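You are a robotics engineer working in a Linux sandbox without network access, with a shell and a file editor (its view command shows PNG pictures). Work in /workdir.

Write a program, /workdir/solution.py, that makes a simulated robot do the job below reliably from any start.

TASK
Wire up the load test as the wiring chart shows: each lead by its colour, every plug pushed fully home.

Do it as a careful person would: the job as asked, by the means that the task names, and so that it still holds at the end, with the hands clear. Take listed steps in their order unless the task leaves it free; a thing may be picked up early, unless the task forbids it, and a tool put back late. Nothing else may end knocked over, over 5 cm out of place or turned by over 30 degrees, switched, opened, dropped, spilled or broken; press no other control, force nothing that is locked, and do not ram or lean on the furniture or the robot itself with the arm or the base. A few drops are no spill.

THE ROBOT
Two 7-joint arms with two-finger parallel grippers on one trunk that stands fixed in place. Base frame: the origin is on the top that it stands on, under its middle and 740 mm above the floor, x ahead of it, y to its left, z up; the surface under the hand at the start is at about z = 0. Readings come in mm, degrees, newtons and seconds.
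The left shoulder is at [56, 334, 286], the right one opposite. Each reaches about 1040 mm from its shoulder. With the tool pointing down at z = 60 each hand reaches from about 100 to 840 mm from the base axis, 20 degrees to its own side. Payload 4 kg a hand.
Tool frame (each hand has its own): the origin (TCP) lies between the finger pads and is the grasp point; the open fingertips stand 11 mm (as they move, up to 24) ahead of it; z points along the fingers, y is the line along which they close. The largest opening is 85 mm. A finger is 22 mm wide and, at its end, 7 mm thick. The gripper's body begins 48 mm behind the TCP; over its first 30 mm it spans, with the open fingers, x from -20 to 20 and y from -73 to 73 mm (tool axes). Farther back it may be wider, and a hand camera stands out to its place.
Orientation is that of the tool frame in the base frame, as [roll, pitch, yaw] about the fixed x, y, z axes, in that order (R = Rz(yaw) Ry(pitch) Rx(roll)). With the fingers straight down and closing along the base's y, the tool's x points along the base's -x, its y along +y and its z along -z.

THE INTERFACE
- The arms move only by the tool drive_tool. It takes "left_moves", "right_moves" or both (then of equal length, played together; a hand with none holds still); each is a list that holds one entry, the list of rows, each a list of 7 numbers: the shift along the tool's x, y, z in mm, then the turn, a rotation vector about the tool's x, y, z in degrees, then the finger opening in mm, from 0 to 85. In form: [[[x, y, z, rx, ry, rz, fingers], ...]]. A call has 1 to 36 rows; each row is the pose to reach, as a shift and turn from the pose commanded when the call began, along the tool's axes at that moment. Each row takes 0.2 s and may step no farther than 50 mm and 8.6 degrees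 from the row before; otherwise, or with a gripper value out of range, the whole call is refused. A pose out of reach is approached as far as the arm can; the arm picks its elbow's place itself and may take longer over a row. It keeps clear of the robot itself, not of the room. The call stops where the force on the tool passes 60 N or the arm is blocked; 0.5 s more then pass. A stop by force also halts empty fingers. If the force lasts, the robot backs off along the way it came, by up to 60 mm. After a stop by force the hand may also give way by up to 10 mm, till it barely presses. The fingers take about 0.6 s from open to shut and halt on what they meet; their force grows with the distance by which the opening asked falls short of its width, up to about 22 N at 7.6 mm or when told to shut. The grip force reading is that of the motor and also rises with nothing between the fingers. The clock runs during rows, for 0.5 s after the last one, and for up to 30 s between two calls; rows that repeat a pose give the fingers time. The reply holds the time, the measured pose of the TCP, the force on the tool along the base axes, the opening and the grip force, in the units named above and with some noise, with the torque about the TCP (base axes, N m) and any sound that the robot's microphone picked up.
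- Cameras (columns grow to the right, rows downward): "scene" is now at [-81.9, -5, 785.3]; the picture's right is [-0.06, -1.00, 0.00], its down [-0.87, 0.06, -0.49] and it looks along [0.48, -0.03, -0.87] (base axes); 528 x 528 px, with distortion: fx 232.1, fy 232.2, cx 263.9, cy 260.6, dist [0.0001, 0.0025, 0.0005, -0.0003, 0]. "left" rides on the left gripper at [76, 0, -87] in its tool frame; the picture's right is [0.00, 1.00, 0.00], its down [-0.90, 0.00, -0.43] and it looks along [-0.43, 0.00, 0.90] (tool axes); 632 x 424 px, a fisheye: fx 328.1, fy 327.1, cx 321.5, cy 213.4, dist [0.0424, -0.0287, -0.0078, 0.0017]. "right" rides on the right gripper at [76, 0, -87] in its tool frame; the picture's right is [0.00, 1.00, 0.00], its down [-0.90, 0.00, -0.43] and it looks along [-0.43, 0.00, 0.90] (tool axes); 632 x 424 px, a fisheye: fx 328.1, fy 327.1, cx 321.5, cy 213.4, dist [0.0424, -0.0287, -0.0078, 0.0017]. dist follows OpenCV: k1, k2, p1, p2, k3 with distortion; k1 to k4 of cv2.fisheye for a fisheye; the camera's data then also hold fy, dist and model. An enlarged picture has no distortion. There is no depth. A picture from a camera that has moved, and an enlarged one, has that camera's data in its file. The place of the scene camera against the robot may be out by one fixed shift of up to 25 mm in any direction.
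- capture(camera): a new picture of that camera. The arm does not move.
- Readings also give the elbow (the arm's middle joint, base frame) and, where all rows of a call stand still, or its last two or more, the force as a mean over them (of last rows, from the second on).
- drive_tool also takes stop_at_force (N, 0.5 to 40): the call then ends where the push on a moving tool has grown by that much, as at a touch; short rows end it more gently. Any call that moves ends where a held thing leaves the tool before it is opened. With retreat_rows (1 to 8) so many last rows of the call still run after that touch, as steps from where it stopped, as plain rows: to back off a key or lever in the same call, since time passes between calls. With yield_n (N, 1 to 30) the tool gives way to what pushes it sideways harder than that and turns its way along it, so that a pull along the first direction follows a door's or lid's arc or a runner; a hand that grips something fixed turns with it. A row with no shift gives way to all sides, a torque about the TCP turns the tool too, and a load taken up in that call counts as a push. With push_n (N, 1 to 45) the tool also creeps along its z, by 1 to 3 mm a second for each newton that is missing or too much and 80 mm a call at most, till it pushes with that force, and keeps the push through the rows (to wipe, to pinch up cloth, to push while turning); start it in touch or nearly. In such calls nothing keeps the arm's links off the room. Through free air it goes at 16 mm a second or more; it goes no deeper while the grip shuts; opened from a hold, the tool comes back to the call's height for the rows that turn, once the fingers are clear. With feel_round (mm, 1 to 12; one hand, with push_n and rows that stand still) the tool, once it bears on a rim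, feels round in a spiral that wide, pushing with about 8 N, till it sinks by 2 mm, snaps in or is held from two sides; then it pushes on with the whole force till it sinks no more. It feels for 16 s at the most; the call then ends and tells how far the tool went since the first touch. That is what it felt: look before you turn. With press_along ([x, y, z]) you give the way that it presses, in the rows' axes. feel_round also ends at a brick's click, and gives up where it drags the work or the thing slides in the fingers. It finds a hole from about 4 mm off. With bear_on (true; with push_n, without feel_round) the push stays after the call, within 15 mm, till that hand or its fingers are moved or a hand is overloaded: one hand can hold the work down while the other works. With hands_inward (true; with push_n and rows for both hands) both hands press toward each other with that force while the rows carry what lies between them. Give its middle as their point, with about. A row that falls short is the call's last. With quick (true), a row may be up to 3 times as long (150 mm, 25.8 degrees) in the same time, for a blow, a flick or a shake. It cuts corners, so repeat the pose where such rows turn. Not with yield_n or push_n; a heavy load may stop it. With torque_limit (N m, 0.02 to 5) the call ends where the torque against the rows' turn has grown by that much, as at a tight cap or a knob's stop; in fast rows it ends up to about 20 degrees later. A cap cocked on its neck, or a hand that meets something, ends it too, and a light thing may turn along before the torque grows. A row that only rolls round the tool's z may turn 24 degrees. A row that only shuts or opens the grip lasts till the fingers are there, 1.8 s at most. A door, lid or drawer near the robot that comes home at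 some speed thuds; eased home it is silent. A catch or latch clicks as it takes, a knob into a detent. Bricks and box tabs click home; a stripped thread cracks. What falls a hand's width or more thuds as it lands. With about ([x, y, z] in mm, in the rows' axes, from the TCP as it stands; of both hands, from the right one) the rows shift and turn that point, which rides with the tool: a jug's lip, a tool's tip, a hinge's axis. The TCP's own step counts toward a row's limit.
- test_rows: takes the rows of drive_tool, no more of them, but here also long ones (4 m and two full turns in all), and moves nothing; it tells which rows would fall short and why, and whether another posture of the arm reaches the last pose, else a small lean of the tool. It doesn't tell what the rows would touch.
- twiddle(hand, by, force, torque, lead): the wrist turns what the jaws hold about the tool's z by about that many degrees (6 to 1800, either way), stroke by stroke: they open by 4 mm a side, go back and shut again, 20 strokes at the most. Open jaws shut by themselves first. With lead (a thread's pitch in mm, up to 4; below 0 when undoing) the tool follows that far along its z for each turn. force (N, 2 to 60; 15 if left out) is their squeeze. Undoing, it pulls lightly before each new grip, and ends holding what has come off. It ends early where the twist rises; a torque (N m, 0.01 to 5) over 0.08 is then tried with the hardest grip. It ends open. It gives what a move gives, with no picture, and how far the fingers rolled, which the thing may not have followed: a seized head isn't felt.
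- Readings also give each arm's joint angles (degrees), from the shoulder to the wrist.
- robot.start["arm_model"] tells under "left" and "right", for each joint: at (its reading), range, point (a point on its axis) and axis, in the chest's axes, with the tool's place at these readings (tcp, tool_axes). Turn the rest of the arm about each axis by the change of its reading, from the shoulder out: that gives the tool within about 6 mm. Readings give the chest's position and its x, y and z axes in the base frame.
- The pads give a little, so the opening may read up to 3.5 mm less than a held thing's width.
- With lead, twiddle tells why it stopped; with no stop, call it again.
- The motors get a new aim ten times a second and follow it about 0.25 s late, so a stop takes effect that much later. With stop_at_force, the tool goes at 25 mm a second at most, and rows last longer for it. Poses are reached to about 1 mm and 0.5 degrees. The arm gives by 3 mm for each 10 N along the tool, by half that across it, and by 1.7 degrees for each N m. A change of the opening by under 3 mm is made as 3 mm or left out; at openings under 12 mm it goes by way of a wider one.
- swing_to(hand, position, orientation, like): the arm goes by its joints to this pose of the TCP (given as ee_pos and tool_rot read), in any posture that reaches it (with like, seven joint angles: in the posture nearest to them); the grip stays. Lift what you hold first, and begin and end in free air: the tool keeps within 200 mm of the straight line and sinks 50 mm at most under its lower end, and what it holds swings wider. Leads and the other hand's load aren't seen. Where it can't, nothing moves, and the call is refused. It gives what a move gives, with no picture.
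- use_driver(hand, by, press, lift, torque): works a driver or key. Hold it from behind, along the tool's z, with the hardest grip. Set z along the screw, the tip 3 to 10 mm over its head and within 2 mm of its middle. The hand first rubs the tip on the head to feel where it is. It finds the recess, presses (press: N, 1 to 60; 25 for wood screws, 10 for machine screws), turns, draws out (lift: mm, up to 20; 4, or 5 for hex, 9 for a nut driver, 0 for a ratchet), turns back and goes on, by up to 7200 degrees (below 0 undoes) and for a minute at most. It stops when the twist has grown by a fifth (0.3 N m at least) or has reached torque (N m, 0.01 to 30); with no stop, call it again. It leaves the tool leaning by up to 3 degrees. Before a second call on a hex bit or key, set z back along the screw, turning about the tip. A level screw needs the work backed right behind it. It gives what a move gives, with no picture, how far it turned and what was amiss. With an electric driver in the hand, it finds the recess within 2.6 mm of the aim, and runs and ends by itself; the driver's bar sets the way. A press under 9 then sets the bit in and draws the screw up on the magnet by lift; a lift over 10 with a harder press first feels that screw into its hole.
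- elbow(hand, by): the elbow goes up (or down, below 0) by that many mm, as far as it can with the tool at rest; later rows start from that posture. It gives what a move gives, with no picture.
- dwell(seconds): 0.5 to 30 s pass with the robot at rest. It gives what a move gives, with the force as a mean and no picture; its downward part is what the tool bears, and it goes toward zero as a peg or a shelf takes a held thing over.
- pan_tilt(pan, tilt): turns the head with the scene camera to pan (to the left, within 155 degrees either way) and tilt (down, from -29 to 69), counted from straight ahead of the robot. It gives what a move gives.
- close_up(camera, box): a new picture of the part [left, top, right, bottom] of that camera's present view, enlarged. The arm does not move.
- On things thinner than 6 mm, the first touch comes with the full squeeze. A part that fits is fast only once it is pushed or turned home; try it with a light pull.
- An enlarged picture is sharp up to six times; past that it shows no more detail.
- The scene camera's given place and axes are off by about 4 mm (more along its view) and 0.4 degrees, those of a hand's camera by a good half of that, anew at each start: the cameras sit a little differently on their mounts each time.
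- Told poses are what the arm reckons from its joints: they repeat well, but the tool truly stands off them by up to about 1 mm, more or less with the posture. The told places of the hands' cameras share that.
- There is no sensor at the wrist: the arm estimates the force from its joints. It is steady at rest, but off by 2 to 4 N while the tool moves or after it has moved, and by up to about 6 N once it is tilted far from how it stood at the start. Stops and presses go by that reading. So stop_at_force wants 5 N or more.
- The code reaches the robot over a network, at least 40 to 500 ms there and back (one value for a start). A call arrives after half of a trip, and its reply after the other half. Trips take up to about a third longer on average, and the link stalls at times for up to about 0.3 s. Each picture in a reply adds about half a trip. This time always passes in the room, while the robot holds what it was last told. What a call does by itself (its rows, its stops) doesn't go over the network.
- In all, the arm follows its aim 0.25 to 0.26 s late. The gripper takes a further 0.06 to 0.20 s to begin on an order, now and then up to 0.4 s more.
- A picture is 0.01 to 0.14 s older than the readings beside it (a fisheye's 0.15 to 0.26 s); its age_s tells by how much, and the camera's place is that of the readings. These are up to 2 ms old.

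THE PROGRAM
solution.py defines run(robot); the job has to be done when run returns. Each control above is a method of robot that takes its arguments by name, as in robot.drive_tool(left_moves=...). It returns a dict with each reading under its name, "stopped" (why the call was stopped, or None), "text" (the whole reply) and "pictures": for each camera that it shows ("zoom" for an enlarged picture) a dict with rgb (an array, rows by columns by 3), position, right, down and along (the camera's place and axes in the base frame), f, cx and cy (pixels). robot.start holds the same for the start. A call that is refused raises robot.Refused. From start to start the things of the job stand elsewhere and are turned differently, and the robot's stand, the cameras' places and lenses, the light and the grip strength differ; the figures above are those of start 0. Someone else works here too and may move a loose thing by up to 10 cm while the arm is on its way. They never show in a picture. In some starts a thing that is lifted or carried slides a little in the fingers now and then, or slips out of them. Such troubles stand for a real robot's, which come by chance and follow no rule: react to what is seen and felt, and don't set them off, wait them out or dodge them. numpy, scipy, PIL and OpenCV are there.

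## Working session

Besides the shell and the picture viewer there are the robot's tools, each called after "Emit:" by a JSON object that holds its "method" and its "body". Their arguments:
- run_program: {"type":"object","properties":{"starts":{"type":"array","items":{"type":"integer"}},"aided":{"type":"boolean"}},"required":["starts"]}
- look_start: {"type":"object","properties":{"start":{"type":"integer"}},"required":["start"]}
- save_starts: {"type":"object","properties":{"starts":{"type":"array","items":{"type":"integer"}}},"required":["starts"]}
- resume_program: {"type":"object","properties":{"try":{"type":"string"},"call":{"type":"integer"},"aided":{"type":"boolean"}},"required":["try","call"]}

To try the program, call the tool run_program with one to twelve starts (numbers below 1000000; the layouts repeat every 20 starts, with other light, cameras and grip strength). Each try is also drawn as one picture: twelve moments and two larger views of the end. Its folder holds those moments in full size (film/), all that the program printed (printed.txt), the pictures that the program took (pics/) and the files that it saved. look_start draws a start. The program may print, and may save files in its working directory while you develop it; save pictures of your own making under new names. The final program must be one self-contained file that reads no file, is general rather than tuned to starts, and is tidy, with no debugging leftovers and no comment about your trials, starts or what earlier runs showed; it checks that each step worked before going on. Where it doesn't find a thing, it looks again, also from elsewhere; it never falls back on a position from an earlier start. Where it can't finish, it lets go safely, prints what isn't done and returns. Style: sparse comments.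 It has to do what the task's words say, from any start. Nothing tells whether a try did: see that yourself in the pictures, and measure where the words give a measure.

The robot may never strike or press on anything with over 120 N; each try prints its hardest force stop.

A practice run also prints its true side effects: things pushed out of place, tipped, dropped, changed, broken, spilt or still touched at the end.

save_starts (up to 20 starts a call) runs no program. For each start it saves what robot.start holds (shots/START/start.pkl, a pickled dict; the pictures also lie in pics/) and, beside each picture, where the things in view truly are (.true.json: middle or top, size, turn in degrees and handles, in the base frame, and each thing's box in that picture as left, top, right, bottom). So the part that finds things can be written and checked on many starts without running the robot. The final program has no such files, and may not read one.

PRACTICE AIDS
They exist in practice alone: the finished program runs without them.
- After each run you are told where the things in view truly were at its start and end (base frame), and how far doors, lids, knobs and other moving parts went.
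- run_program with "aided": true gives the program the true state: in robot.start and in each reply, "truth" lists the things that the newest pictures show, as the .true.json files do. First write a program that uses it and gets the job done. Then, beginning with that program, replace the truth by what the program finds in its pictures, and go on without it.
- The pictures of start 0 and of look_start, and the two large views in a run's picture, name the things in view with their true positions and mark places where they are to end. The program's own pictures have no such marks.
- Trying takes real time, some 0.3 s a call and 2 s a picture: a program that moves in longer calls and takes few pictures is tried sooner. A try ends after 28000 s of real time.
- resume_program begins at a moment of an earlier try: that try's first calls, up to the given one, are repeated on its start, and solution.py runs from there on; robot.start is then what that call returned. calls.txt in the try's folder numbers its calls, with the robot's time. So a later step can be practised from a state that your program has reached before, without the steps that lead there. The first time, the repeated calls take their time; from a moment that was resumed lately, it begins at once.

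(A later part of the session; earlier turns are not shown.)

```bash
cd /workdir; sed -n 960,1425p dev/sol.py
```

```text
        it. With a landing place, the whole lead is lifted clear of the others and its free end set down there."""
        def lean(y):
            return plan.arm.side * np.clip(plan.arm.side * y / 6.5 - 8, -20, 25)

        up = [moved(grasp, SKIM * Z + run * flat(plan.plug.heading)) for run in plan.slides]
        up.append(above(raised([grasp, *up][-1], 45), 90))
        ready = self.showing(hold, plan.socket, plan.roll)
        on = [above(moved(ready, -10 * X), 125), ready]
        if plan.landing is None:
            return up, on
        y = plan.landing[1]
        down = carrying(hold, plan.landing + (75, 0, 400), 0, lean(y) if plan.arm.side * y > 50 else 0)
        return up + [pose_at((260, y / 2, HANG), 0, 26, lean(y / 2))], [down, above((down + ready) / 2, 310)] + on

    def landing(self, ground, socket):
        """A clear place for a lead's free end, with the cord drawn nearly straight from the socket."""
        other = self.partner(socket)
        inward = np.sign(self.sockets[other, 1] - self.sockets[socket, 1])
        angle, reach = np.array(list(product(range(-50, 71, 4), range(300, 391, 10)))).T
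        places = self.sockets[socket] * (1, 1, 0) + reach[:, None] * flat(180. - inward * angle)
        merit = np.minimum(ground.table.under(ground.room, places), 60) - .15 * abs(reach - 370) - .3 * abs(angle - 35)
        merit -= .4 * np.maximum(abs(places[:, 1] - self.sockets[other, 1]) - 280, 0)
        merit[(places[:, 0] < 65) | (abs(places[:, 1]) > 260)] -= 200
        return places[merit.argmax()], merit.max()

    def plan_with(self, ground, arm, plug, grip, socket, roll, landing):
        """The plan for one grip and one sense of turning, with what it costs beyond the grip; or None."""
        cost, slides, ahead = abs(roll) / 30 + max(abs(plug.heading + grip.skew) - 170, 0) / 100, [], 0
        if ground.crossed(plug, ground.fixed, -50, BODY):
            ahead = ground.way_out(arm.side, plug, grip, range(10, SLIDE + 1, 10))
            cost, slides = cost + 1 + (SLIDE - ahead) / 15, [0, ahead]
        if ground.crossed(plug, COLOURS, BODY - 2, TIP + 8 + ahead):
            cost, slides = cost + .5, [0, ahead, ground.way_out(arm.side, plug, grip, range(ahead, ahead - 25, -8))]
        inward = np.sign(self.sockets[socket, 1] - self.sockets[self.partner(socket), 1])
        if landing is None and not -90 < inward * plug.heading < 270:
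            cost += 2.5  # this way round twists the cord
        plan, grasp = Plan(cost, arm, plug, grip, socket, roll, slides, landing), grip.pose(plug)
        up, on = self.route(plan, grasp, hold_of(grasp, plug))
        return plan if ease(arm.side, between([grasp, *up, *on], 60, 15)) > 0 else None

    def workable(self, ground, arm, plug, grips, socket, landing):
        """The cheapest grip with which this arm can take the plug all the way into the socket."""
        tried = set()
        for cost, grip in grips:
            if grip[:2] in tried:
                continue
            tried.add(grip[:2])
            grasp = grip.pose(plug)
            if ease(arm.side, [grasp, above(raised(grasp, 70), 190)]) < 0:
                continue
            roll = self.roll_for(arm, hold_of(grasp, plug), socket)
            if roll is None:
                continue
            senses = (plug._replace(heading=wrap(grasp[3]) + turn - grip.skew) for turn in (0, 360 * arm.side))
            plans = [self.plan_with(ground, arm, each, grip, socket, roll, landing) for each in senses]
            plan = min(filter(None, plans), key=lambda plan: plan.cost, default=None)
            if plan:
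                return plan._replace(cost=plan.cost + cost)
        return None

    def failed_grips(self, plug):
        return [grip for other, grip in self.setbacks
                if other.colour == plug.colour and np.linalg.norm(other.at - plug.at) < 25 and grip is not PINCH]

    def plans_for(self, ground, plug):
        """Ways to take a plug into a socket, with grips that failed on it put last."""
        failed, plans = self.failed_grips(plug), []
        grips = sorted((cost + sum(1.5 + .7 * (abs(grip.skew - f.skew) < 15) + .7 * (grip.tilt == f.tilt)
                                   for f in failed), grip) for cost, grip in ground.grips(plug))
        for arm, socket in product(self.arms, self.wanting(plug.colour)):
            landing = None if self.plugged(plug.colour) else self.landing(ground, socket)[0]
            plans.append(self.workable(ground, arm, plug, grips, socket, landing))
        return [plan for plan in plans if plan]

    def buries(self, colour, plug):
        """How surely this lead, once both its plugs are in, will hang across that plug."""
        ends = self.sockets[[socket for socket, each in enumerate(self.chart) if each == colour]]
        half, along = (ends[0] - ends[1]) / 2, np.linspace(.02, np.pi - .02, 90)[:, None]
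        sag = 230 - .72 * np.linalg.norm(half)
        loop = ends.mean(0) + half * np.cos(along) - X * (35 + sag * np.sin(along) ** .6)
        reach = plug.at + np.outer((-35, 10), flat(plug.heading))
        return ramp(distance_to(loop * (1, 1, 0) + SIDE * Z, *reach).min(), 40, 15)

    def regrets(self, plans):
        """For each lead, how much harder the others become if it goes first and not the best one."""
        colours = self.unfinished()
        risks = [(plan, {colour: self.buries(colour, plan.plug) for colour in colours}) for plan in plans]

        def effort(colour, before):
            return min([6] + [plan.cost + 4 * max((risk[other] for other in before), default=0)
                              for plan, risk in risks if plan.plug.colour == colour])

        totals = {order: sum(effort(colour, order[:k]) for k, colour in enumerate(order))
                  for order in permutations(colours)}
        return {colour: min(total for order, total in totals.items() if order[0] == colour) - min(totals.values())
                for colour in colours}

    def steps_for(self, ground, plugs):
        """Ways to get on. A lead that is begun goes first, then those near the units, while they are free."""
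        plans, steps = [plan for plug in plugs for plan in self.plans_for(ground, plug)], []
        for colour, regret in self.regrets(plans).items():
            own = [plan for plan in plans if plan.plug.colour == colour]
            begun = bool(self.plugged(colour))
            delay = -8 if begun else regret
            note("regret", colour, delay, [p.cost for p in own])  #dbg
            for plan in own:
                urge = 0 if begun else (self.row - plan.plug.at[0]) / 45 - self.landing(ground, plan.socket)[1] / 40
                steps.append(Step(plan.cost + delay + urge, partial(self.connect, plan)))
            if all(plan.cost > 3 for plan in own):
                ends = [plug for plug in plugs if plug.colour == colour]
                for step in filter(None, (find(ground, colour, ends) for find in (self.sweep_for, self.haul_for))):
                    steps.append(Step(step.cost + 2 * self.tries[colour] - 8 * begun, step.do))
        return steps

    def sweep_for(self, ground, colour, plugs):
        """A stroke of the fingertips over the table that draws a plug away from the units by its cord."""
        points, headings = ground.cord(colour)
        points = points[(abs(headings - 90) < 45) & (abs(self.row - points[:, 0] - 62) < 38)]
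        away = [np.linalg.norm(points - plug.at, axis=1) for plug in plugs if plug.at[0] > self.row - 80]
        if not away:
            return None
        merit = -abs(np.min(away, axis=0) - 42 - 15 * self.tries[colour]) - .1 * points[:, 0]
        for point in points[np.argsort(-merit)][:100:2]:
            corner = Hold(np.array([-11, 0, -FINGERTIP]), 30)
            start = carrying(corner, np.array([min(point[0] + 10, self.row - 21.5), point[1], 0]), 0)
            end = moved(start, -85 * X)
            path = between([above(moved(start, -16 * X), 190), start, end, above(end, 190)], 20, 10)
            arm = max(self.arms, key=lambda arm: ease(arm.side, path))
            fingers = path[:, None, :3] + box((0, 0, 5), 0, 24, FINGERTIP + 5) @ attitude(*start[3:]).T
            if ease(arm.side, path) > 0 and (ground.table.under(ground.hard[0], fingers) <= fingers[..., 2] + 1).all():
                return Step(-2, partial(self.sweep, arm, colour, start, end))
        return None

    def stretches(self, ground, colour, plugs):
        """Places to pinch a lead's cord as (cost, length of the end beyond, place), best first."""
        points, headings = ground.cord(colour)
        origin = [*self.sockets[self.plugged(colour)], np.array([self.row - 150, 0, SIDE])][0]
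        found = []
        for point, heading in list(zip(points, headings))[::len(points) // 40 + 1]:
            end = min((plug.at - point for plug in plugs), key=np.linalg.norm, default=130 * unit(point - origin))
            spot = Plug(colour, point, heading + 180 * (end @ flat(heading) < 0), 0)
            off = abs(np.linalg.norm(end) - 48) if plugs else 350 - np.linalg.norm(point - origin)
            again = sum(np.linalg.norm(other.at - point) < 20 for other, grip in self.setbacks if grip is PINCH)
            snag = bool(plugs) and ground.fenced(point, point + end, colour)
            cost = ground.hindrance(spot, *PINCH.points()) + off / 50 + 2 * again + 3 * snag
            found.append((cost, np.linalg.norm(end), spot))
        return sorted((each for each in found if each[0] < 9), key=lambda each: each[0])

    def haul_for(self, ground, colour, plugs):
        """A way to lift a lead by a free stretch of its cord, and lay the plug next to that stretch in the open."""
        places = grid(self.row * X, X, np.arange(-190, -99, 10.), Y, np.arange(-220, 221, 10.)).reshape(-1, 3)
        side = self.sockets[self.wanting(colour), 1].mean() / 2
        merit = np.minimum(ground.table.under(ground.room, places), 50) - abs(places[:, 1] - side) / 8
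        for cost, length, spot in self.stretches(ground, colour, plugs)[:10]:
            headroom = np.full(len(places), min(length + 70, 200))
            for anchor in self.sockets[self.plugged(colour)]:
                tether = max(np.linalg.norm(spot.at - anchor), LEAD - 1.6 * length) - 60
                slack = tether ** 2 - (np.linalg.norm(places - anchor, axis=1) + 40) ** 2
                headroom = np.minimum(headroom, 60 + np.sign(slack) * np.sqrt(abs(slack)))
            short = np.maximum(60 - headroom, 0)
            best = (merit + headroom / 4 - 3 * short - np.linalg.norm(places - spot.at, axis=1) / 30).argmax()
            if short[best] > 80:
                continue
            for heading, flip, arm in product((0, 45, -45, 90, -90), (0, 180, -180), self.arms):
                grasp = PINCH.pose(spot._replace(heading=wrap(spot.heading) + flip))
                lay = pose_at(places[best] - 40 * flat(heading) + 38 * Z, heading + flip, 0)
                top = max(headroom[best], 60)
                way = [raised(grasp, 25), above((3 * grasp + lay) / 4, .7 * top), above(lay, top), lay]
                if ease(arm.side, between([above(grasp, 190), grasp, *way, above(lay, 200)], 60, 15)) > 0:
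                    return Step(cost + 4 + short[best] / 40, partial(self.haul, arm, spot, grasp, way))
        return None

    def next_step(self):
        """Checks the bench as it is now and returns what to do next, or None."""
        views = self.overview()
        self.follow_units()
        table = self.table_in(views, (-30, -520), (int(self.row) + 40, 480))
        for socket in range(len(self.chart)):
            seen = self.stands_in(views, table.white, socket)
            if seen != (socket in self.done):
                if not self.inspect(socket):
                    self.done.discard(socket)
                elif seen and self.tries[socket] < 3:
                    return partial(self.press_again, socket)
        for each in UNITS:
            out = max(self.row - self.sockets[list(each.sockets), 0].min(), 1.5 * abs(self.facing(each.sockets[0])))
            if out > (18 if self.done.issuperset(each.sockets) else 6) and self.tries[each.name] < 3:
                return partial(self.seat, each)
        plugs = self.loose_plugs(table)
        self.ground = ground = Ground(table, self, plugs)
        for looked_again in (False, True):
            steps = self.steps_for(ground, plugs)
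            note("steps", [(s.do.func.__name__, s.cost) for s in sorted(steps, key=lambda s: s.cost)[:4]])  #dbg
            best = min(steps, key=lambda step: step.cost, default=Step(0, None)).do
            missing = len(self.chart) - len(self.done) - len(plugs)
            if looked_again or not missing or best and best.func != self.haul:
                return best
            plugs = self.search(plugs)

    # ---- doing

    def pick(self, plan):
        """Takes the plug and returns how it lies in the hand, or None."""
        arm, grip, plug = plan.arm, plan.grip, plan.plug
        lookout = raised(grip.pose(plug), 70)
        arm.opening = grip.opening
        plug = arm.reach(above(lookout, 190)) and arm.glide(lookout) and self.look_closely(arm, plug)
        if not plug:
            return None
        grasp = grip.pose(plug)
        arm.glide(raised(grasp, 25))
        if not arm.glide(grasp, step=5, stop_at_force=10) and arm.pose()[2] > grasp[2] + 3:
            note("blocked", arm.pose()[2] - grasp[2])  #dbg
            return None
        for _ in range(3):
            arm.fingers(0)
            if abs(grip.skew) > 15 or arm.reading("finger_gap") > 12.4:
                arm.fingers(max(arm.reading("finger_gap"), 12) + 6, 0)
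            note("gripped", arm.pose() - grasp, arm.reading("finger_gap"))  #dbg
            if not (11 < arm.reading("finger_gap") < 12.7 or arm.on_edge()):
                return None
            hold = hold_of(arm.pose(), plug._replace(at=np.r_[plug.at[:2], SIDE + 2.3 * arm.on_edge()]))
            hold = Hold(hold.at * (1, 0, 1), hold.tilt, 45 * arm.on_edge())
            hold = self.look_at_hold(arm, hold, plug.colour, lying_hold)
            if hold is None:
                return None
            if .5 < hold.at[0] < 10:
                return hold
            plug = plug._replace(at=held(arm.pose(), hold))
            arm.fingers(arm.reading("finger_gap") + 6)
            arm.glide(moved(arm.pose(), (hold.at[0] - np.clip(hold.at[0], 3, 5)) * flat(grasp[3])))
        return None

    def look_closely(self, arm, expected):
        view = arm.look(box(expected.at, 45, 45, 0))
        table = Table([view], expected.at[:2] - 55, expected.at[:2] + 55)
        near = [plug for plug in table.plugs(expected.colour)
                if np.linalg.norm(plug.at - expected.at) < 16 and abs(wrap(plug.heading - expected.heading)) < 25]
        if not near:
            note("not seen", table.plugs(expected.colour))  #dbg
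            return None
        at, heading = near[0].at, expected.heading + wrap(near[0].heading - expected.heading)
        scale = view.picture["f"] / np.linalg.norm(at - view.position)
        evidence = solid(view.rgb / table.white, expected.colour, 1, scale)
        change, cover = fit_outline(view, evidence, lambda c: (at + c * (1, 1, 0), attitude(heading + c[2])),
                                    (1.5, 1.5, 4))
        plug = expected._replace(at=at + change * (1, 1, 0), heading=heading + change[2])
        hidden = foreign(view.rgb[outline(view, plug.at, attitude(plug.heading)) > 0] / table.white, plug.colour)
        note("closely", plug.at - expected.at, plug.heading - expected.heading, cover)  #dbg
        if hidden > .03: note("hidden", hidden)  #dbg
        overlay(view, plug.at, attitude(plug.heading))  #dbg
        return plug if cover > .55 and hidden < .037 * (1 + len(self.failed_grips(expected))) else None

    def look_at_hold(self, arm, hold, colour, measure):
        pose = arm.pose()
        axes = attitude(*pose[3:]) @ attitude(0, -hold.tilt)
        view = arm.look(held(pose, hold) + box(np.zeros(3), 32, 14, 10) @ axes.T)
        keep(dict(pose=pose, picture=view.picture, position=view.position, hold=tuple(hold), colour=colour, lying=measure is lying_hold))  #dbg
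        seen = measure(view, pose, hold, colour)  #dbg
        overlay(view, held(pose, seen or hold), attitude(*pose[3:]) @ attitude(0, -(seen or hold).tilt))  #dbg
        return seen  #dbg
        return measure(view, pose, hold, colour)

    def look_at_socket(self, arm, socket):
        """The socket's middle as this hand's camera has it, or None."""
        view = arm.look(box(self.sockets[socket], 1, 26, 26))
        step = .25
        span = np.arange(-24, 24, step)
        places = grid(self.sockets[socket], Z, span, flat(self.facing(socket) + 90), span)
        metal = np.log(np.maximum(view.sample(places).min(-1), 0) + 10)
        rim = [ring_match(metal, step, [(2.7, 3.2, 1), (*band, -1)]) for band in ((-1, 2.1), (3.9, 5.5))]
        score = np.minimum(*rim) + .5 * ring_scores(view, places, step)[socket % 2]
        score[np.linalg.norm(places - self.sockets[socket], axis=-1) > 13] = -1
        best = np.unravel_index(score.argmax(), score.shape)
        note("ring", socket, places[best] - self.sockets[socket], score[best])  #dbg
        height = SOCKET_Z + np.clip(places[best][2] - SOCKET_Z, -1.5, 1.5)
        return view.slide(places[best], Z, height) if score[best] > .35 else None

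    def push_home(self, plan, hold):
        """Lines the plug up by eye and pushes it in. Returns whether it snapped, and its hold if it stayed out."""
        arm, socket = plan.arm, plan.socket
        heading = self.facing(socket)
        way = flat(heading)

        def short():
            return (hole - held(arm.pose(), hold)) @ way - BODY

        for attempt in range(3):
            if attempt:
                arm.glide(self.showing(hold, socket, plan.roll), step=10)
            seen = arm.holding() and self.look_at_hold(arm, hold, plan.plug.colour, carried_hold)
            if not (seen and -1 < seen.tilt < 36 and -4 < seen.at[0] < 13):
                break
            hold = leaning(seen, max(seen.tilt, 7))  # keeps the gripper's body off the unit
            arm.glide(self.entry(hold._replace(tilt=17), socket, plan.roll, STAND_OFF, 2), step=10)
            hole = self.look_at_socket(arm, socket)
            if hole is None:
                break
            for out in (TIP + 11, TIP + 8):
                arm.glide(carrying(hold, hole - out * way, heading, plan.roll), step=10)
            self.snapped = False
            arm.press(32 * way, 11)
            note("pushed", 11, self.snapped, short())  #dbg
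            if RIM - 3 < short() <= RIM:
                arm.press(32 * way, 18)
                note("pushed", 18, self.snapped, short())  #dbg
            if short() > RIM - 3 and not self.snapped:
                arm.bear(way, 9, feel_round=5 + attempt)
                note("felt", short())  #dbg
            stuck = short()
            if self.snapped or stuck < RIM and self.drive_in(arm, hole, way, 24 + 5 * attempt):
                return True, None
            if not arm.glide(moved(arm.pose(), (min(short(), 16) - 30) * way), step=5, stop_at_force=12):
                note("tight", short())  #dbg
                return False, None
            if stuck >= RIM:
                # The camera tells least about depth; the touch on the rim makes up for it.
                sight = unit(hold.at - arm.lens_at)
                error = np.clip(stuck - TIP + BODY, -6, 6) / (sight @ attitude(0, -hold.tilt)[:, 0])
                hold = hold._replace(at=hold.at + error * sight)
        return False, hold

    def drive_in(self, arm, hole, way, force):
        """Pushes a plug that is in its socket, and tells whether it snapped home. A stiff one is rocked."""
        arm.press((force + 10) * way, force)
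        note("pushed", force, self.snapped, (hole - arm.pose()[:3]) @ way - 25)  #dbg
        if arm.holding() and not self.snapped:
            phase = np.linspace(0, 4 * np.pi, 21)[1:, None]
            rocking = np.sin(phase / 4) * (4 * np.sin(phase) * np.cross(Z, way) + 2 * np.cos(phase) * Z)
            arm.bear(way, force + 4, rocking, hole)
            arm.bear(way, 4)
            note("pushed", force + 4, self.snapped, (hole - arm.pose()[:3]) @ way - 25)  #dbg
        return self.snapped

    def set_down(self, arm, hold):
        """Lays a plug that is still in the hand on a clear spot of the table, away from the units."""
        here = arm.pose()
        near = np.array([self.row - 120, np.clip(here[1], -230, 230), SIDE + 3])
        spots = grid(near, X, np.arange(-50, 21, 10.), Y, np.arange(-50, 51, 10.)).reshape(-1, 3)
        room = np.min([self.ground.table.under(self.ground.room, spots + k * flat(here[3])) for k in (-25, 0, 25)], 0)
        merit = np.minimum(room, 25) - np.linalg.norm(spots - near, axis=1) / 6
        down = carrying(hold, spots[merit.argmax()], here[3])
        arm.glide(above(here, 60), above(down, max(here[2] - 50, 60)), above(down, 50), step=20)
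        arm.glide(down, step=5, stop_at_force=8)

    def connect(self, plan):
        arm, home = plan.arm, False
        note("PLAN", arm.name, plan.plug, plan.grip, plan.socket, plan.roll, plan.landing, "slide", "/".join(map(str, plan.slides[1:])) or 0, plan.cost)  #dbg
        hold = self.pick(plan)
        if hold:
            up, on = self.route(plan, arm.pose(), hold)
            if arm.glide(*up, step=20, stop_at_force=12) and arm.glide(*on, step=20):
                home, hold = self.push_home(plan, hold)
            else: note("hooked", arm.pose(), self.state["stopped"])  #dbg
            if hold and arm.holding():
                self.set_down(arm, hold)
        if home:
            self.done.add(plan.socket)
        else:
            note("FAILED")  #dbg
            self.setbacks.append((plan.plug, plan.grip))
        arm.let_go()

    def press_again(self, socket):
        """Pushes home a plug that stands in its socket without having been heard to snap in."""
        note("AGAIN", socket)  #dbg
        self.tries[socket] += 1
        plug = Plug(None, np.zeros(3), 0., 0)
        hold, way = hold_of(Grip(0, 11, 2.5, .5).pose(plug), plug), flat(self.facing(socket))
        for arm in self.arms:
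            roll = self.roll_for(arm, hold, socket)
            if roll is not None:
                break
        grasp = self.entry(hold, socket, roll or 0, BODY + 5)
        arm.opening, self.snapped = 24, False
        if (arm.reach(raised(grasp, 150)) and arm.glide(raised(grasp, 30))
                and arm.glide(grasp, step=5, stop_at_force=10)):
            arm.fingers(0)
            if arm.holding() and (self.drive_in(arm, self.sockets[socket], way, 32) or arm.holding()):
                self.done.add(socket)
        arm.let_go()

    def seat(self, each):
        """Eases a unit that stands out of the row back to the rail, which then takes the push of the plugs."""
        note("SEAT", each.name, self.sockets[list(each.sockets), 0], self.facing(each.sockets[0]))  #dbg
        self.tries[each.name] += 1
        face = self.sockets[list(each.sockets)].mean(0)
        ways = []
        for arm, tilt, roll in product(self.arms, (30, 22, 15), (0, 15, -15)):
            start = carrying(Hold(11 * X - FINGERTIP * Z, tilt), np.array([face[0] - 18, face[1], 56]), 0, roll)
            path = [above(moved(start, -15 * X), 210), moved(start, 25 * Z), start]
            ways.append((min(ease(arm.side, between([path[0], *path], 40, 10)), 15) - abs(roll) / 5, arm, path))
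        _, arm, path = max(ways, key=lambda way: way[0])
        if arm.reach(path[0]):
            arm.fingers(0)
            if arm.glide(*path[1:], step=20, stop_at_force=10):
                arm.press((self.row - face[0] + 58) * X, 40)
                arm.glide(moved(arm.pose(), (-20, 0, 25)))
        arm.let_go()

    def sweep(self, arm, colour, start, end):
        note("SWEEP", arm.name, colour, start, end[0])  #dbg
        self.tries[colour] += 1
        arm.opening = 8
        near = moved(start, (-16, 0, 28))
        if arm.reach(above(near, 190)) and arm.glide(near):
            arm.glide(moved(start, (-1, 0, 10)), start, step=5, stop_at_force=8)
            arm.glide(end, step=5, stop_at_force=9)
            arm.glide(moved(arm.pose(), (8, 0, 40)))
        arm.let_go()

    def haul(self, arm, spot, grasp, way):
        note("HAUL", arm.name, spot.colour, grasp, way[-1])  #dbg
        self.tries[spot.colour] += 1
        self.setbacks.append((spot, PINCH))
        arm.opening = PINCH.opening
        if arm.reach(above(grasp, 190)) and arm.glide(way[0]):
            arm.glide(grasp, step=5, stop_at_force=8)
            arm.fingers(0)
            note("pinched", arm.pose()[2], arm.reading("finger_gap"))  #dbg
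            if .5 < arm.reading("finger_gap") < 4.3 and not arm.glide(*way, step=20, stop_at_force=12):
                note("hooked", arm.pose(), self.state["stopped"])  #dbg
                arm.glide(np.r_[arm.pose()[:2], way[-1][2], arm.pose()[3:]], step=10, stop_at_force=10)
        arm.let_go()

    def prepare(self):
        for arm in self.arms:
            here = arm.pose()
            arm.glide(np.r_[min(here[0], 420), here[1], 420, here[3:]])
            arm.park()
            arm.calibrate()
        if not self.find_sockets():
            return "the sockets were not found, so nothing is wired"
        return None if self.find_chart() else "the chart could not be read, so nothing is wired"

    def wire(self):
        for turn in range(len(self.chart) + PATIENCE, -1, -1):
            checkpoint(self)  #dbg
            try:
                step = self.next_step()
                if not step or not turn:
                    break
                step()
            except self.robot.Refused as why:
                print(f"A move was refused: {why}")
                self.withdraw()
        return "; ".join(f"the {self.chart[socket]} lead is not in the {each.name}"
                         for each in UNITS for socket in each.sockets if socket not in self.done)

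    def withdraw(self):
        """Lowers what a hand still holds, and takes both hands away."""
        for arm in self.arms:
            with suppress(self.robot.Refused):
                if arm.holding():
                    self.set_down(arm, Hold((SIDE - FINGERTIP) * Z, 11))
                arm.let_go()


def run(robot):
    cell = Cell(robot)
    try:
        left = cell.prepare() or cell.wire()
    except robot.Refused as why:
        cell.withdraw()
        left = f"nothing is wired, as a move was refused ({why})"
    print(f"Not done: {left}." if left else "All ten plugs are home.")
```

Emit:
{"method": "run_program", "body": {"starts": [162,163,164,165,167,169,173,178,179,177,166,161], "aided": true}}

```text
start 162: the program ran to its end; ended at 826 s after 313 calls; force stops 0; side effects: none; picture: runs/024_start162/film.png
truly, at the start (base frame, mm): red test lead middle [289.0, 18.0, 2.0]; red plug middle [287.0, 233.0, 6.0], turned 76.0 degrees; red plug middle [290.0, -197.0, 6.0], turned 49.0 degrees; black test lead middle [198.0, 123.0, 2.0]; black plug middle [180.0, 337.0, 6.0], turned 130.0 degrees; black plug middle [216.0, -91.0, 6.0], turned 79.0 degrees; yellow test lead middle [151.0, 50.0, 2.0]; yellow plug middle [152.0, 265.0, 6.0], turned 139.0 degrees; yellow plug middle [149.0, -165.0, 6.0], turned 117.0 degrees; green test lead middle [326.0, -34.0, 2.0]; green plug middle [324.0, 181.0, 6.0], turned 51.0 degrees; green plug middle [331.0, -249.0, 6.0], turned 91.0 degrees; blue test lead middle [250.0, -61.0, 2.0]; blue plug middle [250.0, 154.0, 6.0], turned 114.0 degrees; blue plug middle [248.0, -276.0, 6.0], turned 55.0 degrees; bench ammeter middle [423.0, -77.0, 50.0], turned -90.0 degrees
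truly, at the end (base frame, mm): red test lead middle [247.0, 245.0, 13.0]; red plug middle [357.0, 315.0, 36.0], turned -91.0 degrees; red plug middle [358.0, 175.0, 36.0], turned 160.0 degrees; black test lead middle [249.0, 178.0, 20.0]; black plug middle [358.0, 133.0, 36.0], turned 92.0 degrees; black plug middle [355.0, 267.0, 36.0], turned 108.0 degrees; yellow test lead middle [249.0, 28.0, 16.0]; yellow plug middle [358.0, -53.0, 36.0], turned -81.0 degrees; yellow plug middle [358.0, 73.0, 36.0], turned -119.0 degrees; green test lead middle [245.0, -159.0, 16.0]; green plug middle [358.0, -211.0, 36.0], turned 88.0 degrees; green plug middle [358.0, -101.0, 36.0], turned 90.0 degrees; blue test lead middle [275.0, -114.0, 13.0]; blue plug middle [358.0, 31.0, 36.0], turned -44.0 degrees; blue plug middle [358.0, -259.0, 36.0], turned -98.0 degrees; bench supply middle [422.0, 289.0, 58.0], turned -92.0 degrees
All ten plugs are home.

start 163: the program ran to its end; ended at 656 s after 277 calls; force stops 0; side effects: none; picture: runs/024_start163/film.png
truly, at the start (base frame, mm): red test lead middle [260.0, 103.0, 2.0]; red plug middle [250.0, 317.0, 6.0], turned 78.0 degrees; red plug middle [270.0, -112.0, 6.0], turned 54.0 degrees; black test lead middle [197.0, 101.0, 2.0]; black plug middle [180.0, 315.0, 6.0], turned 129.0 degrees; black plug middle [213.0, -114.0, 6.0], turned 78.0 degrees; yellow test lead middle [172.0, 7.0, 2.0]; yellow plug middle [157.0, 222.0, 6.0], turned 144.0 degrees; yellow plug middle [188.0, -207.0, 6.0], turned 122.0 degrees; green test lead middle [315.0, 8.0, 2.0]; green plug middle [305.0, 223.0, 6.0], turned 75.0 degrees; green plug middle [326.0, -207.0, 6.0], turned 94.0 degrees; blue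 test lead middle [290.0, -70.0, 2.0]; blue plug middle [299.0, 144.0, 6.0], turned 93.0 degrees; blue plug middle [300.0, -285.0, 6.0], turned 73.0 degrees; bench supply middle [423.0, 285.0, 58.0], turned -90.0 degrees
truly, at the end (base frame, mm): red test lead middle [247.0, 233.0, 15.0]; red plug middle [358.0, 175.0, 36.0], turned -43.0 degrees; red plug middle [357.0, 309.0, 36.0], turned 107.0 degrees; black test lead middle [244.0, 205.0, 17.0]; black plug middle [358.0, 133.0, 36.0], turned 90.0 degrees; black plug middle [357.0, 261.0, 36.0], turned 113.0 degrees; yellow test lead middle [246.0, 20.0, 17.0]; yellow plug middle [358.0, -53.0, 36.0], turned 90.0 degrees; yellow plug middle [358.0, 73.0, 36.0], turned 91.0 degrees; green test lead middle [245.0, -160.0, 15.0]; green plug middle [358.0, -101.0, 36.0], turned -90.0 degrees; green plug middle [357.0, -212.0, 36.0], turned -129.0 degrees; blue test lead middle [275.0, -113.0, 14.0]; blue plug middle [358.0, -260.0, 36.0], turned 7.0 degrees; blue plug middle [358.0, 31.0, 36.0], turned -145.0 degrees; bench supply middle [423.0, 285.0, 58.0], turned -90.0 degrees
All ten plugs are home.

start 164: the program ran to its end; ended at 622 s after 268 calls; force stops 0; side effects: none; picture: runs/024_start164/film.png
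truly, at the start (base frame, mm): red test lead middle [304.0, 104.0, 3.0]; red plug middle [283.0, 318.0, 6.0], turned 58.0 degrees; red plug middle [347.0, -106.0, 6.0], turned -56.0 degrees; black test lead middle [208.0, 91.0, 2.0]; black plug middle [209.0, 306.0, 6.0], turned 110.0 degrees; black plug middle [202.0, -124.0, 6.0], turned 86.0 degrees; yellow test lead middle [177.0, -30.0, 2.0]; yellow plug middle [166.0, 184.0, 6.0], turned 119.0 degrees; yellow plug middle [168.0, -245.0, 6.0], turned 93.0 degrees; green test lead middle [320.0, 12.0, 2.0]; green plug middle [335.0, 225.0, 6.0], turned 36.0 degrees; green plug middle [301.0, -201.0, 6.0], turned 141.0 degrees; blue test lead middle [257.0, -90.0, 2.0]; blue plug middle [273.0, 124.0, 6.0], turned 107.0 degrees; blue plug middle [240.0, -304.0, 6.0], turned 50.0 degrees; bench supply middle [423.0, 285.0, 58.0], turned -90.0 degrees
truly, at the end (base frame, mm): red test lead middle [247.0, 231.0, 15.0]; red plug middle [358.0, 310.0, 36.0], turned -78.0 degrees; red plug middle [358.0, 175.0, 36.0], turned -90.0 degrees; black test lead middle [244.0, 206.0, 18.0]; black plug middle [358.0, 133.0, 36.0], turned 90.0 degrees; black plug middle [357.0, 262.0, 36.0], turned -141.0 degrees; yellow test lead middle [246.0, 20.0, 17.0]; yellow plug middle [358.0, 73.0, 36.0], turned 61.0 degrees; yellow plug middle [358.0, -53.0, 36.0], turned -90.0 degrees; green test lead middle [246.0, -159.0, 16.0]; green plug middle [358.0, -101.0, 36.0], turned -90.0 degrees; green plug middle [358.0, -211.0, 36.0], turned 91.0 degrees; blue test lead middle [275.0, -114.0, 14.0]; blue plug middle [358.0, 31.0, 36.0], turned 116.0 degrees; blue plug middle [358.0, -259.0, 36.0], turned 164.0 degrees; bench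 supply middle [423.0, 285.0, 58.0], turned -90.0 degrees
All ten plugs are home.

start 165: the program ran to its end; ended at 726 s after 305 calls; force stops 0; side effects: none; picture: runs/024_start165/film.png
truly, at the start (base frame, mm): red test lead middle [260.0, 137.0, 2.0]; red plug middle [240.0, 351.0, 6.0], turned 79.0 degrees; red plug middle [280.0, -77.0, 6.0], turned 54.0 degrees; black test lead middle [195.0, 97.0, 3.0]; black plug middle [205.0, 308.0, 6.0], turned 176.0 degrees; black plug middle [171.0, -110.0, 6.0], turned -100.0 degrees; yellow test lead middle [193.0, -89.0, 2.0]; yellow plug middle [168.0, 124.0, 6.0], turned 114.0 degrees; yellow plug middle [215.0, -302.0, 6.0], turned 127.0 degrees; green test lead middle [314.0, 59.0, 2.0]; green plug middle [312.0, 274.0, 6.0], turned 51.0 degrees; green plug middle [318.0, -156.0, 6.0], turned 91.0 degrees; blue test lead middle [207.0, -26.0, 3.0]; blue plug middle [248.0, 185.0, 6.0], turned 167.0 degrees; blue plug middle [168.0, -237.0, 6.0], turned 31.0 degrees; bench supply middle [423.0, 285.0, 58.0], turned -90.0 degrees
truly, at the end (base frame, mm): red test lead middle [247.0, 234.0, 15.0]; red plug middle [358.0, 175.0, 36.0], turned -29.0 degrees; red plug middle [357.0, 310.0, 36.0], turned -129.0 degrees; black test lead middle [245.0, 205.0, 16.0]; black plug middle [358.0, 133.0, 36.0], turned 53.0 degrees; black plug middle [357.0, 262.0, 36.0], turned -177.0 degrees; yellow test lead middle [247.0, 7.0, 15.0]; yellow plug middle [358.0, 73.0, 36.0], turned -18.0 degrees; yellow plug middle [358.0, -53.0, 36.0], turned 129.0 degrees; green test lead middle [248.0, -146.0, 14.0]; green plug middle [358.0, -211.0, 36.0], turned -43.0 degrees; green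 plug middle [358.0, -101.0, 36.0], turned 90.0 degrees; blue test lead middle [272.0, -111.0, 19.0]; blue plug middle [358.0, -259.0, 36.0], turned 176.0 degrees; blue plug middle [357.0, 31.0, 36.0], turned -179.0 degrees; bench supply middle [423.0, 285.0, 58.0], turned -90.0 degrees
All ten plugs are home.

start 167: the program ran to its end; ended at 722 s after 312 calls; force stops 0; side effects: none; picture: runs/024_start167/film.png
truly, at the start (base frame, mm): red test lead middle [286.0, 23.0, 2.0]; red plug middle [274.0, 237.0, 6.0], turned 79.0 degrees; red plug middle [298.0, -192.0, 6.0], turned 52.0 degrees; black test lead middle [175.0, -21.0, 2.0]; black plug middle [143.0, 191.0, 6.0], turned 114.0 degrees; black plug middle [206.0, -234.0, 6.0], turned 73.0 degrees; yellow test lead middle [237.0, -210.0, 4.0]; yellow plug middle [198.0, -9.0, 6.0], turned -99.0 degrees; yellow plug middle [296.0, -410.0, 6.0], turned 3.0 degrees; green test lead middle [327.0, -118.0, 2.0]; green plug middle [315.0, 96.0, 6.0], turned 53.0 degrees; green plug middle [340.0, -333.0, 6.0], turned 93.0 degrees; blue test lead middle [244.0, -140.0, 2.0]; blue plug middle [252.0, 75.0, 6.0], turned 106.0 degrees; blue plug middle [234.0, -355.0, 6.0], turned 60.0 degrees; dummy load middle [423.0, -335.0, 55.0], turned -90.0 degrees
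truly, at the end (base frame, mm): red test lead middle [248.0, 130.0, 16.0]; red plug middle [358.0, 75.0, 36.0], turned 82.0 degrees; red plug middle [358.0, 209.0, 36.0], turned 90.0 degrees; black test lead middle [246.0, 100.0, 16.0]; black plug middle [358.0, 161.0, 36.0], turned 168.0 degrees; black plug middle [358.0, 33.0, 36.0], turned -90.0 degrees; yellow test lead middle [246.0, -87.0, 16.0]; yellow plug middle [358.0, -27.0, 36.0], turned -90.0 degrees; yellow plug middle [358.0, -153.0, 36.0], turned -100.0 degrees; green test lead middle [247.0, -244.0, 14.0]; green plug middle [358.0, -201.0, 36.0], turned 74.0 degrees; green plug middle [357.0, -312.0, 36.0], turned -123.0 degrees; blue test lead middle [273.0, -215.0, 21.0]; blue plug middle [358.0, -69.0, 36.0], turned 1.0 degrees; blue plug middle [358.0, -359.0, 36.0], turned 90.0 degrees; dummy load middle [424.0, -335.0, 55.0], turned -90.0 degrees
All ten plugs are home.

start 169: the program ran to its end; ended at 716 s after 270 calls; force stops 0; side effects: none; picture: runs/024_start169/film.png
truly, at the start (base frame, mm): red test lead middle [251.0, 77.0, 2.0]; red plug middle [256.0, 292.0, 6.0], turned 74.0 degrees; red plug middle [245.0, -138.0, 6.0], turned 48.0 degrees; black test lead middle [147.0, 28.0, 2.0]; black plug middle [143.0, 242.0, 6.0], turned -159.0 degrees; black plug middle [152.0, -187.0, 6.0], turned 44.0 degrees; yellow test lead middle [136.0, 50.0, 3.0]; yellow plug middle [184.0, 257.0, 6.0], turned 154.0 degrees; yellow plug middle [107.0, -157.0, 6.0], turned -146.0 degrees; green test lead middle [271.0, -68.0, 2.0]; green plug middle [273.0, 147.0, 6.0], turned 49.0 degrees; green plug middle [269.0, -283.0, 6.0], turned 90.0 degrees;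 blue test lead middle [189.0, -79.0, 2.0]; blue plug middle [191.0, 136.0, 6.0], turned 161.0 degrees; blue plug middle [186.0, -294.0, 6.0], turned 33.0 degrees; wiring chart middle [550.0, -18.0, 133.0], turned -90.0 degrees
truly, at the end (base frame, mm): red test lead middle [195.0, 190.0, 17.0]; red plug middle [307.0, 260.0, 36.0], turned -62.0 degrees; red plug middle [308.0, 125.0, 36.0], turned -104.0 degrees; black test lead middle [284.0, 96.0, 54.0]; black plug middle [404.0, -8.0, 79.0], turned -150.0 degrees; black plug middle [307.0, 212.0, 36.0], turned 52.0 degrees; yellow test lead middle [196.0, -36.0, 17.0]; yellow plug middle [308.0, -103.0, 36.0], turned -90.0 degrees; yellow plug middle [308.0, 23.0, 36.0], turned -170.0 degrees; green test lead middle [195.0, -214.0, 15.0]; green plug middle [308.0, -151.0, 36.0], turned -26.0 degrees; green plug middle [306.0, -264.0, 36.0], turned 92.0 degrees; blue test lead middle [224.0, -165.0, 18.0]; blue plug middle [307.0, -312.0, 36.0], turned 66.0 degrees; blue plug middle [308.0, -19.0, 36.0], turned 74.0 degrees
Not done: the black lead is not in the board.

start 173: the program ran to its end; ended at 780 s after 278 calls; force stops 0; side effects: none; picture: runs/024_start173/film.png
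truly, at the start (base frame, mm): red test lead middle [272.0, 154.0, 2.0]; red plug middle [265.0, 369.0, 6.0], turned 77.0 degrees; red plug middle [279.0, -61.0, 6.0], turned 51.0 degrees; black test lead middle [222.0, 147.0, 2.0]; black plug middle [222.0, 362.0, 6.0], turned 125.0 degrees; black plug middle [221.0, -68.0, 6.0], turned 74.0 degrees; yellow test lead middle [147.0, 78.0, 2.0]; yellow plug middle [182.0, 290.0, 6.0], turned 130.0 degrees; yellow plug middle [113.0, -134.0, 6.0], turned 108.0 degrees; green test lead middle [313.0, 69.0, 2.0]; green plug middle [315.0, 283.0, 6.0], turned 49.0 degrees; green plug middle [311.0, -147.0, 6.0], turned 89.0 degrees; blue test lead middle [257.0, 43.0, 2.0]; blue plug middle [258.0, 259.0, 6.0], turned 113.0 degrees; blue plug middle [255.0, -171.0, 6.0], turned 53.0 degrees; bench supply middle [408.0, 335.0, 58.0], turned -89.0 degrees
truly, at the end (base frame, mm): red test lead middle [248.0, 284.0, 15.0]; red plug middle [358.0, 225.0, 36.0], turned 58.0 degrees; red plug middle [358.0, 359.0, 36.0], turned -91.0 degrees; black test lead middle [245.0, 247.0, 17.0]; black plug middle [358.0, 183.0, 36.0], turned -82.0 degrees; black plug middle [358.0, 311.0, 36.0], turned -102.0 degrees; yellow test lead middle [246.0, 58.0, 15.0]; yellow plug middle [358.0, 123.0, 36.0], turned 57.0 degrees; yellow plug middle [358.0, -3.0, 36.0], turned -176.0 degrees; green test lead middle [246.0, -107.0, 15.0]; green plug middle [358.0, -51.0, 36.0], turned 80.0 degrees; green plug middle [358.0, -168.0, 36.0], turned -45.0 degrees; blue test lead middle [277.0, -67.0, 14.0]; blue plug middle [358.0, -216.0, 36.0], turned 37.0 degrees; blue plug middle [358.0, 81.0, 36.0], turned -84.0 degrees; bench supply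 middle [424.0, 335.0, 58.0], turned -90.0 degrees
All ten plugs are home.

start 178: the program ran to its end; ended at 710 s after 281 calls; force stops 0; side effects: none; picture: runs/024_start178/film.png
truly, at the start (base frame, mm): red test lead middle [330.0, 64.0, 2.0]; red plug middle [331.0, 272.0, 6.0], turned 154.0 degrees; red plug middle [292.0, -145.0, 6.0], turned 70.0 degrees; black test lead middle [180.0, 88.0, 2.0]; black plug middle [158.0, 302.0, 6.0], turned 107.0 degrees; black plug middle [206.0, -125.0, 6.0], turned 89.0 degrees; yellow test lead middle [135.0, 28.0, 2.0]; yellow plug middle [106.0, 241.0, 6.0], turned 147.0 degrees; yellow plug middle [164.0, -185.0, 6.0], turned 125.0 degrees; green test lead middle [338.0, -31.0, 3.0]; green plug middle [298.0, 175.0, 6.0], turned -44.0 degrees; green plug middle [335.0, -244.0, 6.0], turned 116.0 degrees; blue test lead middle [202.0, 14.0, 2.0]; blue plug middle [173.0, 227.0, 6.0], turned 148.0 degrees; blue plug middle [231.0, -199.0, 6.0], turned 39.0 degrees; bench ammeter middle [423.0, -77.0, 50.0], turned -90.0 degrees
truly, at the end (base frame, mm): red test lead middle [250.0, 231.0, 14.0]; red plug middle [358.0, 175.0, 36.0], turned 90.0 degrees; red plug middle [358.0, 309.0, 36.0], turned 175.0 degrees; black test lead middle [248.0, 210.0, 16.0]; black plug middle [358.0, 261.0, 36.0], turned 70.0 degrees; black plug middle [358.0, 133.0, 36.0], turned 70.0 degrees; yellow test lead middle [246.0, 9.0, 17.0]; yellow plug middle [358.0, 73.0, 36.0], turned 80.0 degrees; yellow plug middle [358.0, -53.0, 36.0], turned -90.0 degrees; green test lead middle [245.0, -151.0, 17.0]; green plug middle [358.0, -211.0, 36.0], turned 52.0 degrees; green plug middle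 [358.0, -101.0, 36.0], turned 90.0 degrees; blue test lead middle [274.0, -114.0, 14.0]; blue plug middle [358.0, -259.0, 36.0], turned 53.0 degrees; blue plug middle [358.0, 31.0, 36.0], turned 109.0 degrees; bench supply middle [424.0, 285.0, 58.0], turned -90.0 degrees
All ten plugs are home.

start 179: the program ran to its end; ended at 704 s after 289 calls; force stops 0; side effects: none; picture: runs/024_start179/film.png
truly, at the start (base frame, mm): red test lead middle [285.0, 2.0, 2.0]; red plug middle [277.0, 217.0, 6.0], turned 77.0 degrees; red plug middle [293.0, -213.0, 6.0], turned 51.0 degrees; black test lead middle [337.0, -31.0, 2.0]; black plug middle [334.0, 184.0, 6.0], turned 131.0 degrees; black plug middle [339.0, -246.0, 6.0], turned 48.0 degrees; yellow test lead middle [156.0, -160.0, 2.0]; yellow plug middle [180.0, 54.0, 6.0], turned 132.0 degrees; yellow plug middle [133.0, -374.0, 6.0], turned 109.0 degrees; green test lead middle [327.0, -123.0, 2.0]; green plug middle [322.0, 92.0, 6.0], turned 25.0 degrees; green plug middle [334.0, -338.0, 6.0], turned 116.0 degrees; blue test lead middle [218.0, -70.0, 2.0]; blue plug middle [189.0, 143.0, 6.0], turned 121.0 degrees; blue plug middle [245.0, -283.0, 6.0], turned 62.0 degrees; dummy load middle [423.0, -335.0, 55.0], turned -90.0 degrees
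truly, at the end (base frame, mm): red test lead middle [248.0, 129.0, 18.0]; red plug middle [358.0, 75.0, 36.0], turned 83.0 degrees; red plug middle [358.0, 209.0, 36.0], turned 90.0 degrees; black test lead middle [247.0, 102.0, 17.0]; black plug middle [357.0, 161.0, 36.0], turned -146.0 degrees; black plug middle [358.0, 33.0, 36.0], turned 129.0 degrees; yellow test lead middle [246.0, -89.0, 16.0]; yellow plug middle [358.0, -153.0, 36.0], turned 87.0 degrees; yellow plug middle [358.0, -27.0, 36.0], turned -143.0 degrees; green test lead middle [247.0, -249.0, 13.0]; green plug middle [358.0, -311.0, 36.0], turned 80.0 degrees; green plug middle [358.0, -201.0, 36.0], turned -130.0 degrees; blue test lead middle [273.0, -210.0, 21.0]; blue plug middle [358.0, -359.0, 36.0], turned 90.0 degrees; blue plug middle [358.0, -69.0, 36.0], turned -101.0 degrees; dummy load middle [424.0, -335.0, 55.0], turned -90.0 degrees
All ten plugs are home.

start 177: the program ran to its end; ended at 760 s after 323 calls; force stops 1, the hardest at 60 N; side effects: none; picture: runs/024_start177/film.png
truly, at the start (base frame, mm): red test lead middle [253.0, 11.0, 2.0]; red plug middle [251.0, 226.0, 6.0], turned 76.0 degrees; red plug middle [254.0, -204.0, 6.0], turned 49.0 degrees; black test lead middle [166.0, 18.0, 3.0]; black plug middle [154.0, 232.0, 6.0], turned 133.0 degrees; black plug middle [177.0, -197.0, 6.0], turned -72.0 degrees; yellow test lead middle [71.0, 47.0, 2.0]; yellow plug middle [9.0, 253.0, 6.0], turned 157.0 degrees; yellow plug middle [133.0, -159.0, 6.0], turned 134.0 degrees; green test lead middle [269.0, -115.0, 2.0]; green plug middle [278.0, 100.0, 6.0], turned 47.0 degrees; green plug middle [260.0, -330.0, 6.0],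 turned 88.0 degrees; blue test lead middle [174.0, -93.0, 2.0]; blue plug middle [197.0, 119.0, 6.0], turned 177.0 degrees; blue plug middle [135.0, -303.0, 6.0], turned 21.0 degrees; dummy load middle [373.0, -285.0, 55.0], turned -90.0 degrees
truly, at the end (base frame, mm): red test lead middle [199.0, 177.0, 15.0]; red plug middle [307.0, 260.0, 36.0], turned 8.0 degrees; red plug middle [308.0, 125.0, 36.0], turned 109.0 degrees; black test lead middle [195.0, 147.0, 17.0]; black plug middle [308.0, 83.0, 36.0], turned -81.0 degrees; black plug middle [307.0, 212.0, 36.0], turned 118.0 degrees; yellow test lead middle [197.0, -38.0, 15.0]; yellow plug middle [308.0, -103.0, 36.0], turned 90.0 degrees; yellow plug middle [308.0, 23.0, 36.0], turned 101.0 degrees; green test lead middle [196.0, -205.0, 14.0]; green plug middle [308.0, -151.0, 36.0], turned 62.0 degrees; green plug middle [308.0, -261.0, 36.0], turned 91.0 degrees; blue test lead middle [229.0, -154.0, 27.0]; blue plug middle [308.0, -19.0, 36.0], turned 53.0 degrees; blue plug middle [308.0, -309.0, 36.0], turned -92.0 degrees
All ten plugs are home.

start 166: the program ran to its end; ended at 889 s after 393 calls; force stops 0; side effects: none; picture: runs/024_start166/film.png
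truly, at the start (base frame, mm): red test lead middle [291.0, 73.0, 2.0]; red plug middle [287.0, 288.0, 6.0], turned 88.0 degrees; red plug middle [297.0, -142.0, 6.0], turned 80.0 degrees; black test lead middle [254.0, -54.0, 2.0]; black plug middle [222.0, 158.0, 6.0], turned 119.0 degrees; black plug middle [285.0, -267.0, 6.0], turned 88.0 degrees; yellow test lead middle [156.0, 42.0, 2.0]; yellow plug middle [195.0, 254.0, 6.0], turned 129.0 degrees; yellow plug middle [118.0, -169.0, 6.0], turned 107.0 degrees; green test lead middle [326.0, -50.0, 2.0]; green plug middle [331.0, 164.0, 6.0], turned 49.0 degrees; green plug middle [322.0, -265.0, 6.0], turned 89.0 degrees; blue test lead middle [281.0, -144.0, 2.0]; blue plug middle [242.0, 68.0, 6.0], turned 111.0 degrees; blue plug middle [326.0, -354.0, 6.0], turned 94.0 degrees; bench ammeter middle [423.0, -127.0, 50.0], turned -90.0 degrees
truly, at the end (base frame, mm): red test lead middle [246.0, 191.0, 16.0]; red plug middle [358.0, 259.0, 36.0], turned 49.0 degrees; red plug middle [358.0, 125.0, 36.0], turned -106.0 degrees; black test lead middle [245.0, 144.0, 17.0]; black plug middle [358.0, 83.0, 36.0], turned 75.0 degrees; black plug middle [358.0, 211.0, 36.0], turned 90.0 degrees; yellow test lead middle [246.0, -44.0, 16.0]; yellow plug middle [358.0, 23.0, 36.0], turned -174.0 degrees; yellow plug middle [358.0, -106.0, 36.0], turned 98.0 degrees; green test lead middle [246.0, -206.0, 16.0]; green plug middle [358.0, -261.0, 36.0], turned 92.0 degrees; green plug middle [358.0, -153.0, 36.0], turned -126.0 degrees; blue test lead middle [274.0, -164.0, 14.0]; blue plug middle [358.0, -309.0, 36.0], turned 86.0 degrees; blue plug middle [358.0, -19.0, 36.0], turned -115.0 degrees;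 dummy load middle [424.0, -285.0, 55.0], turned -90.0 degrees
All ten plugs are home.

start 161: the program ran to its end; ended at 675 s after 285 calls; force stops 0; side effects: none; picture: runs/024_start161/film.png
truly, at the start (base frame, mm): red test lead middle [336.0, 74.0, 2.0]; red plug middle [338.0, 289.0, 6.0], turned 75.0 degrees; red plug middle [333.0, -141.0, 6.0], turned 49.0 degrees; black test lead middle [245.0, 101.0, 2.0]; black plug middle [262.0, 315.0, 6.0], turned 120.0 degrees; black plug middle [232.0, -114.0, 6.0], turned 64.0 degrees; yellow test lead middle [165.0, 15.0, 2.0]; yellow plug middle [148.0, 229.0, 6.0], turned 144.0 degrees; yellow plug middle [183.0, -199.0, 6.0], turned 122.0 degrees; green test lead middle [302.0, 3.0, 3.0]; green plug middle [315.0, 218.0, 6.0], turned 77.0 degrees; green plug middle [298.0, -211.0, 6.0], turned 85.0 degrees; blue test lead middle [301.0, -82.0, 2.0]; blue plug middle [259.0, 128.0, 6.0], turned -94.0 degrees; blue plug middle [338.0, -294.0, 6.0], turned -41.0 degrees; bench ammeter middle [423.0, -77.0, 50.0], turned -90.0 degrees
truly, at the end (base frame, mm): red test lead middle [248.0, 233.0, 15.0]; red plug middle [358.0, 175.0, 36.0], turned -31.0 degrees; red plug middle [358.0, 310.0, 36.0], turned 159.0 degrees; black test lead middle [248.0, 185.0, 15.0]; black plug middle [357.0, 262.0, 36.0], turned -4.0 degrees; black plug middle [358.0, 133.0, 36.0], turned -97.0 degrees; yellow test lead middle [246.0, 21.0, 17.0]; yellow plug middle [358.0, -53.0, 36.0], turned 90.0 degrees; yellow plug middle [358.0, 73.0, 36.0], turned 130.0 degrees; green test lead middle [250.0, -136.0, 21.0]; green plug middle [358.0, -101.0, 36.0], turned 83.0 degrees; green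 plug middle [358.0, -211.0, 36.0], turned -90.0 degrees; blue test lead middle [274.0, -117.0, 16.0]; blue plug middle [358.0, -259.0, 36.0], turned 87.0 degrees; blue plug middle [358.0, 31.0, 36.0], turned 103.0 degrees; bench supply middle [423.0, 285.0, 58.0], turned -90.0 degrees
All ten plugs are home.
```

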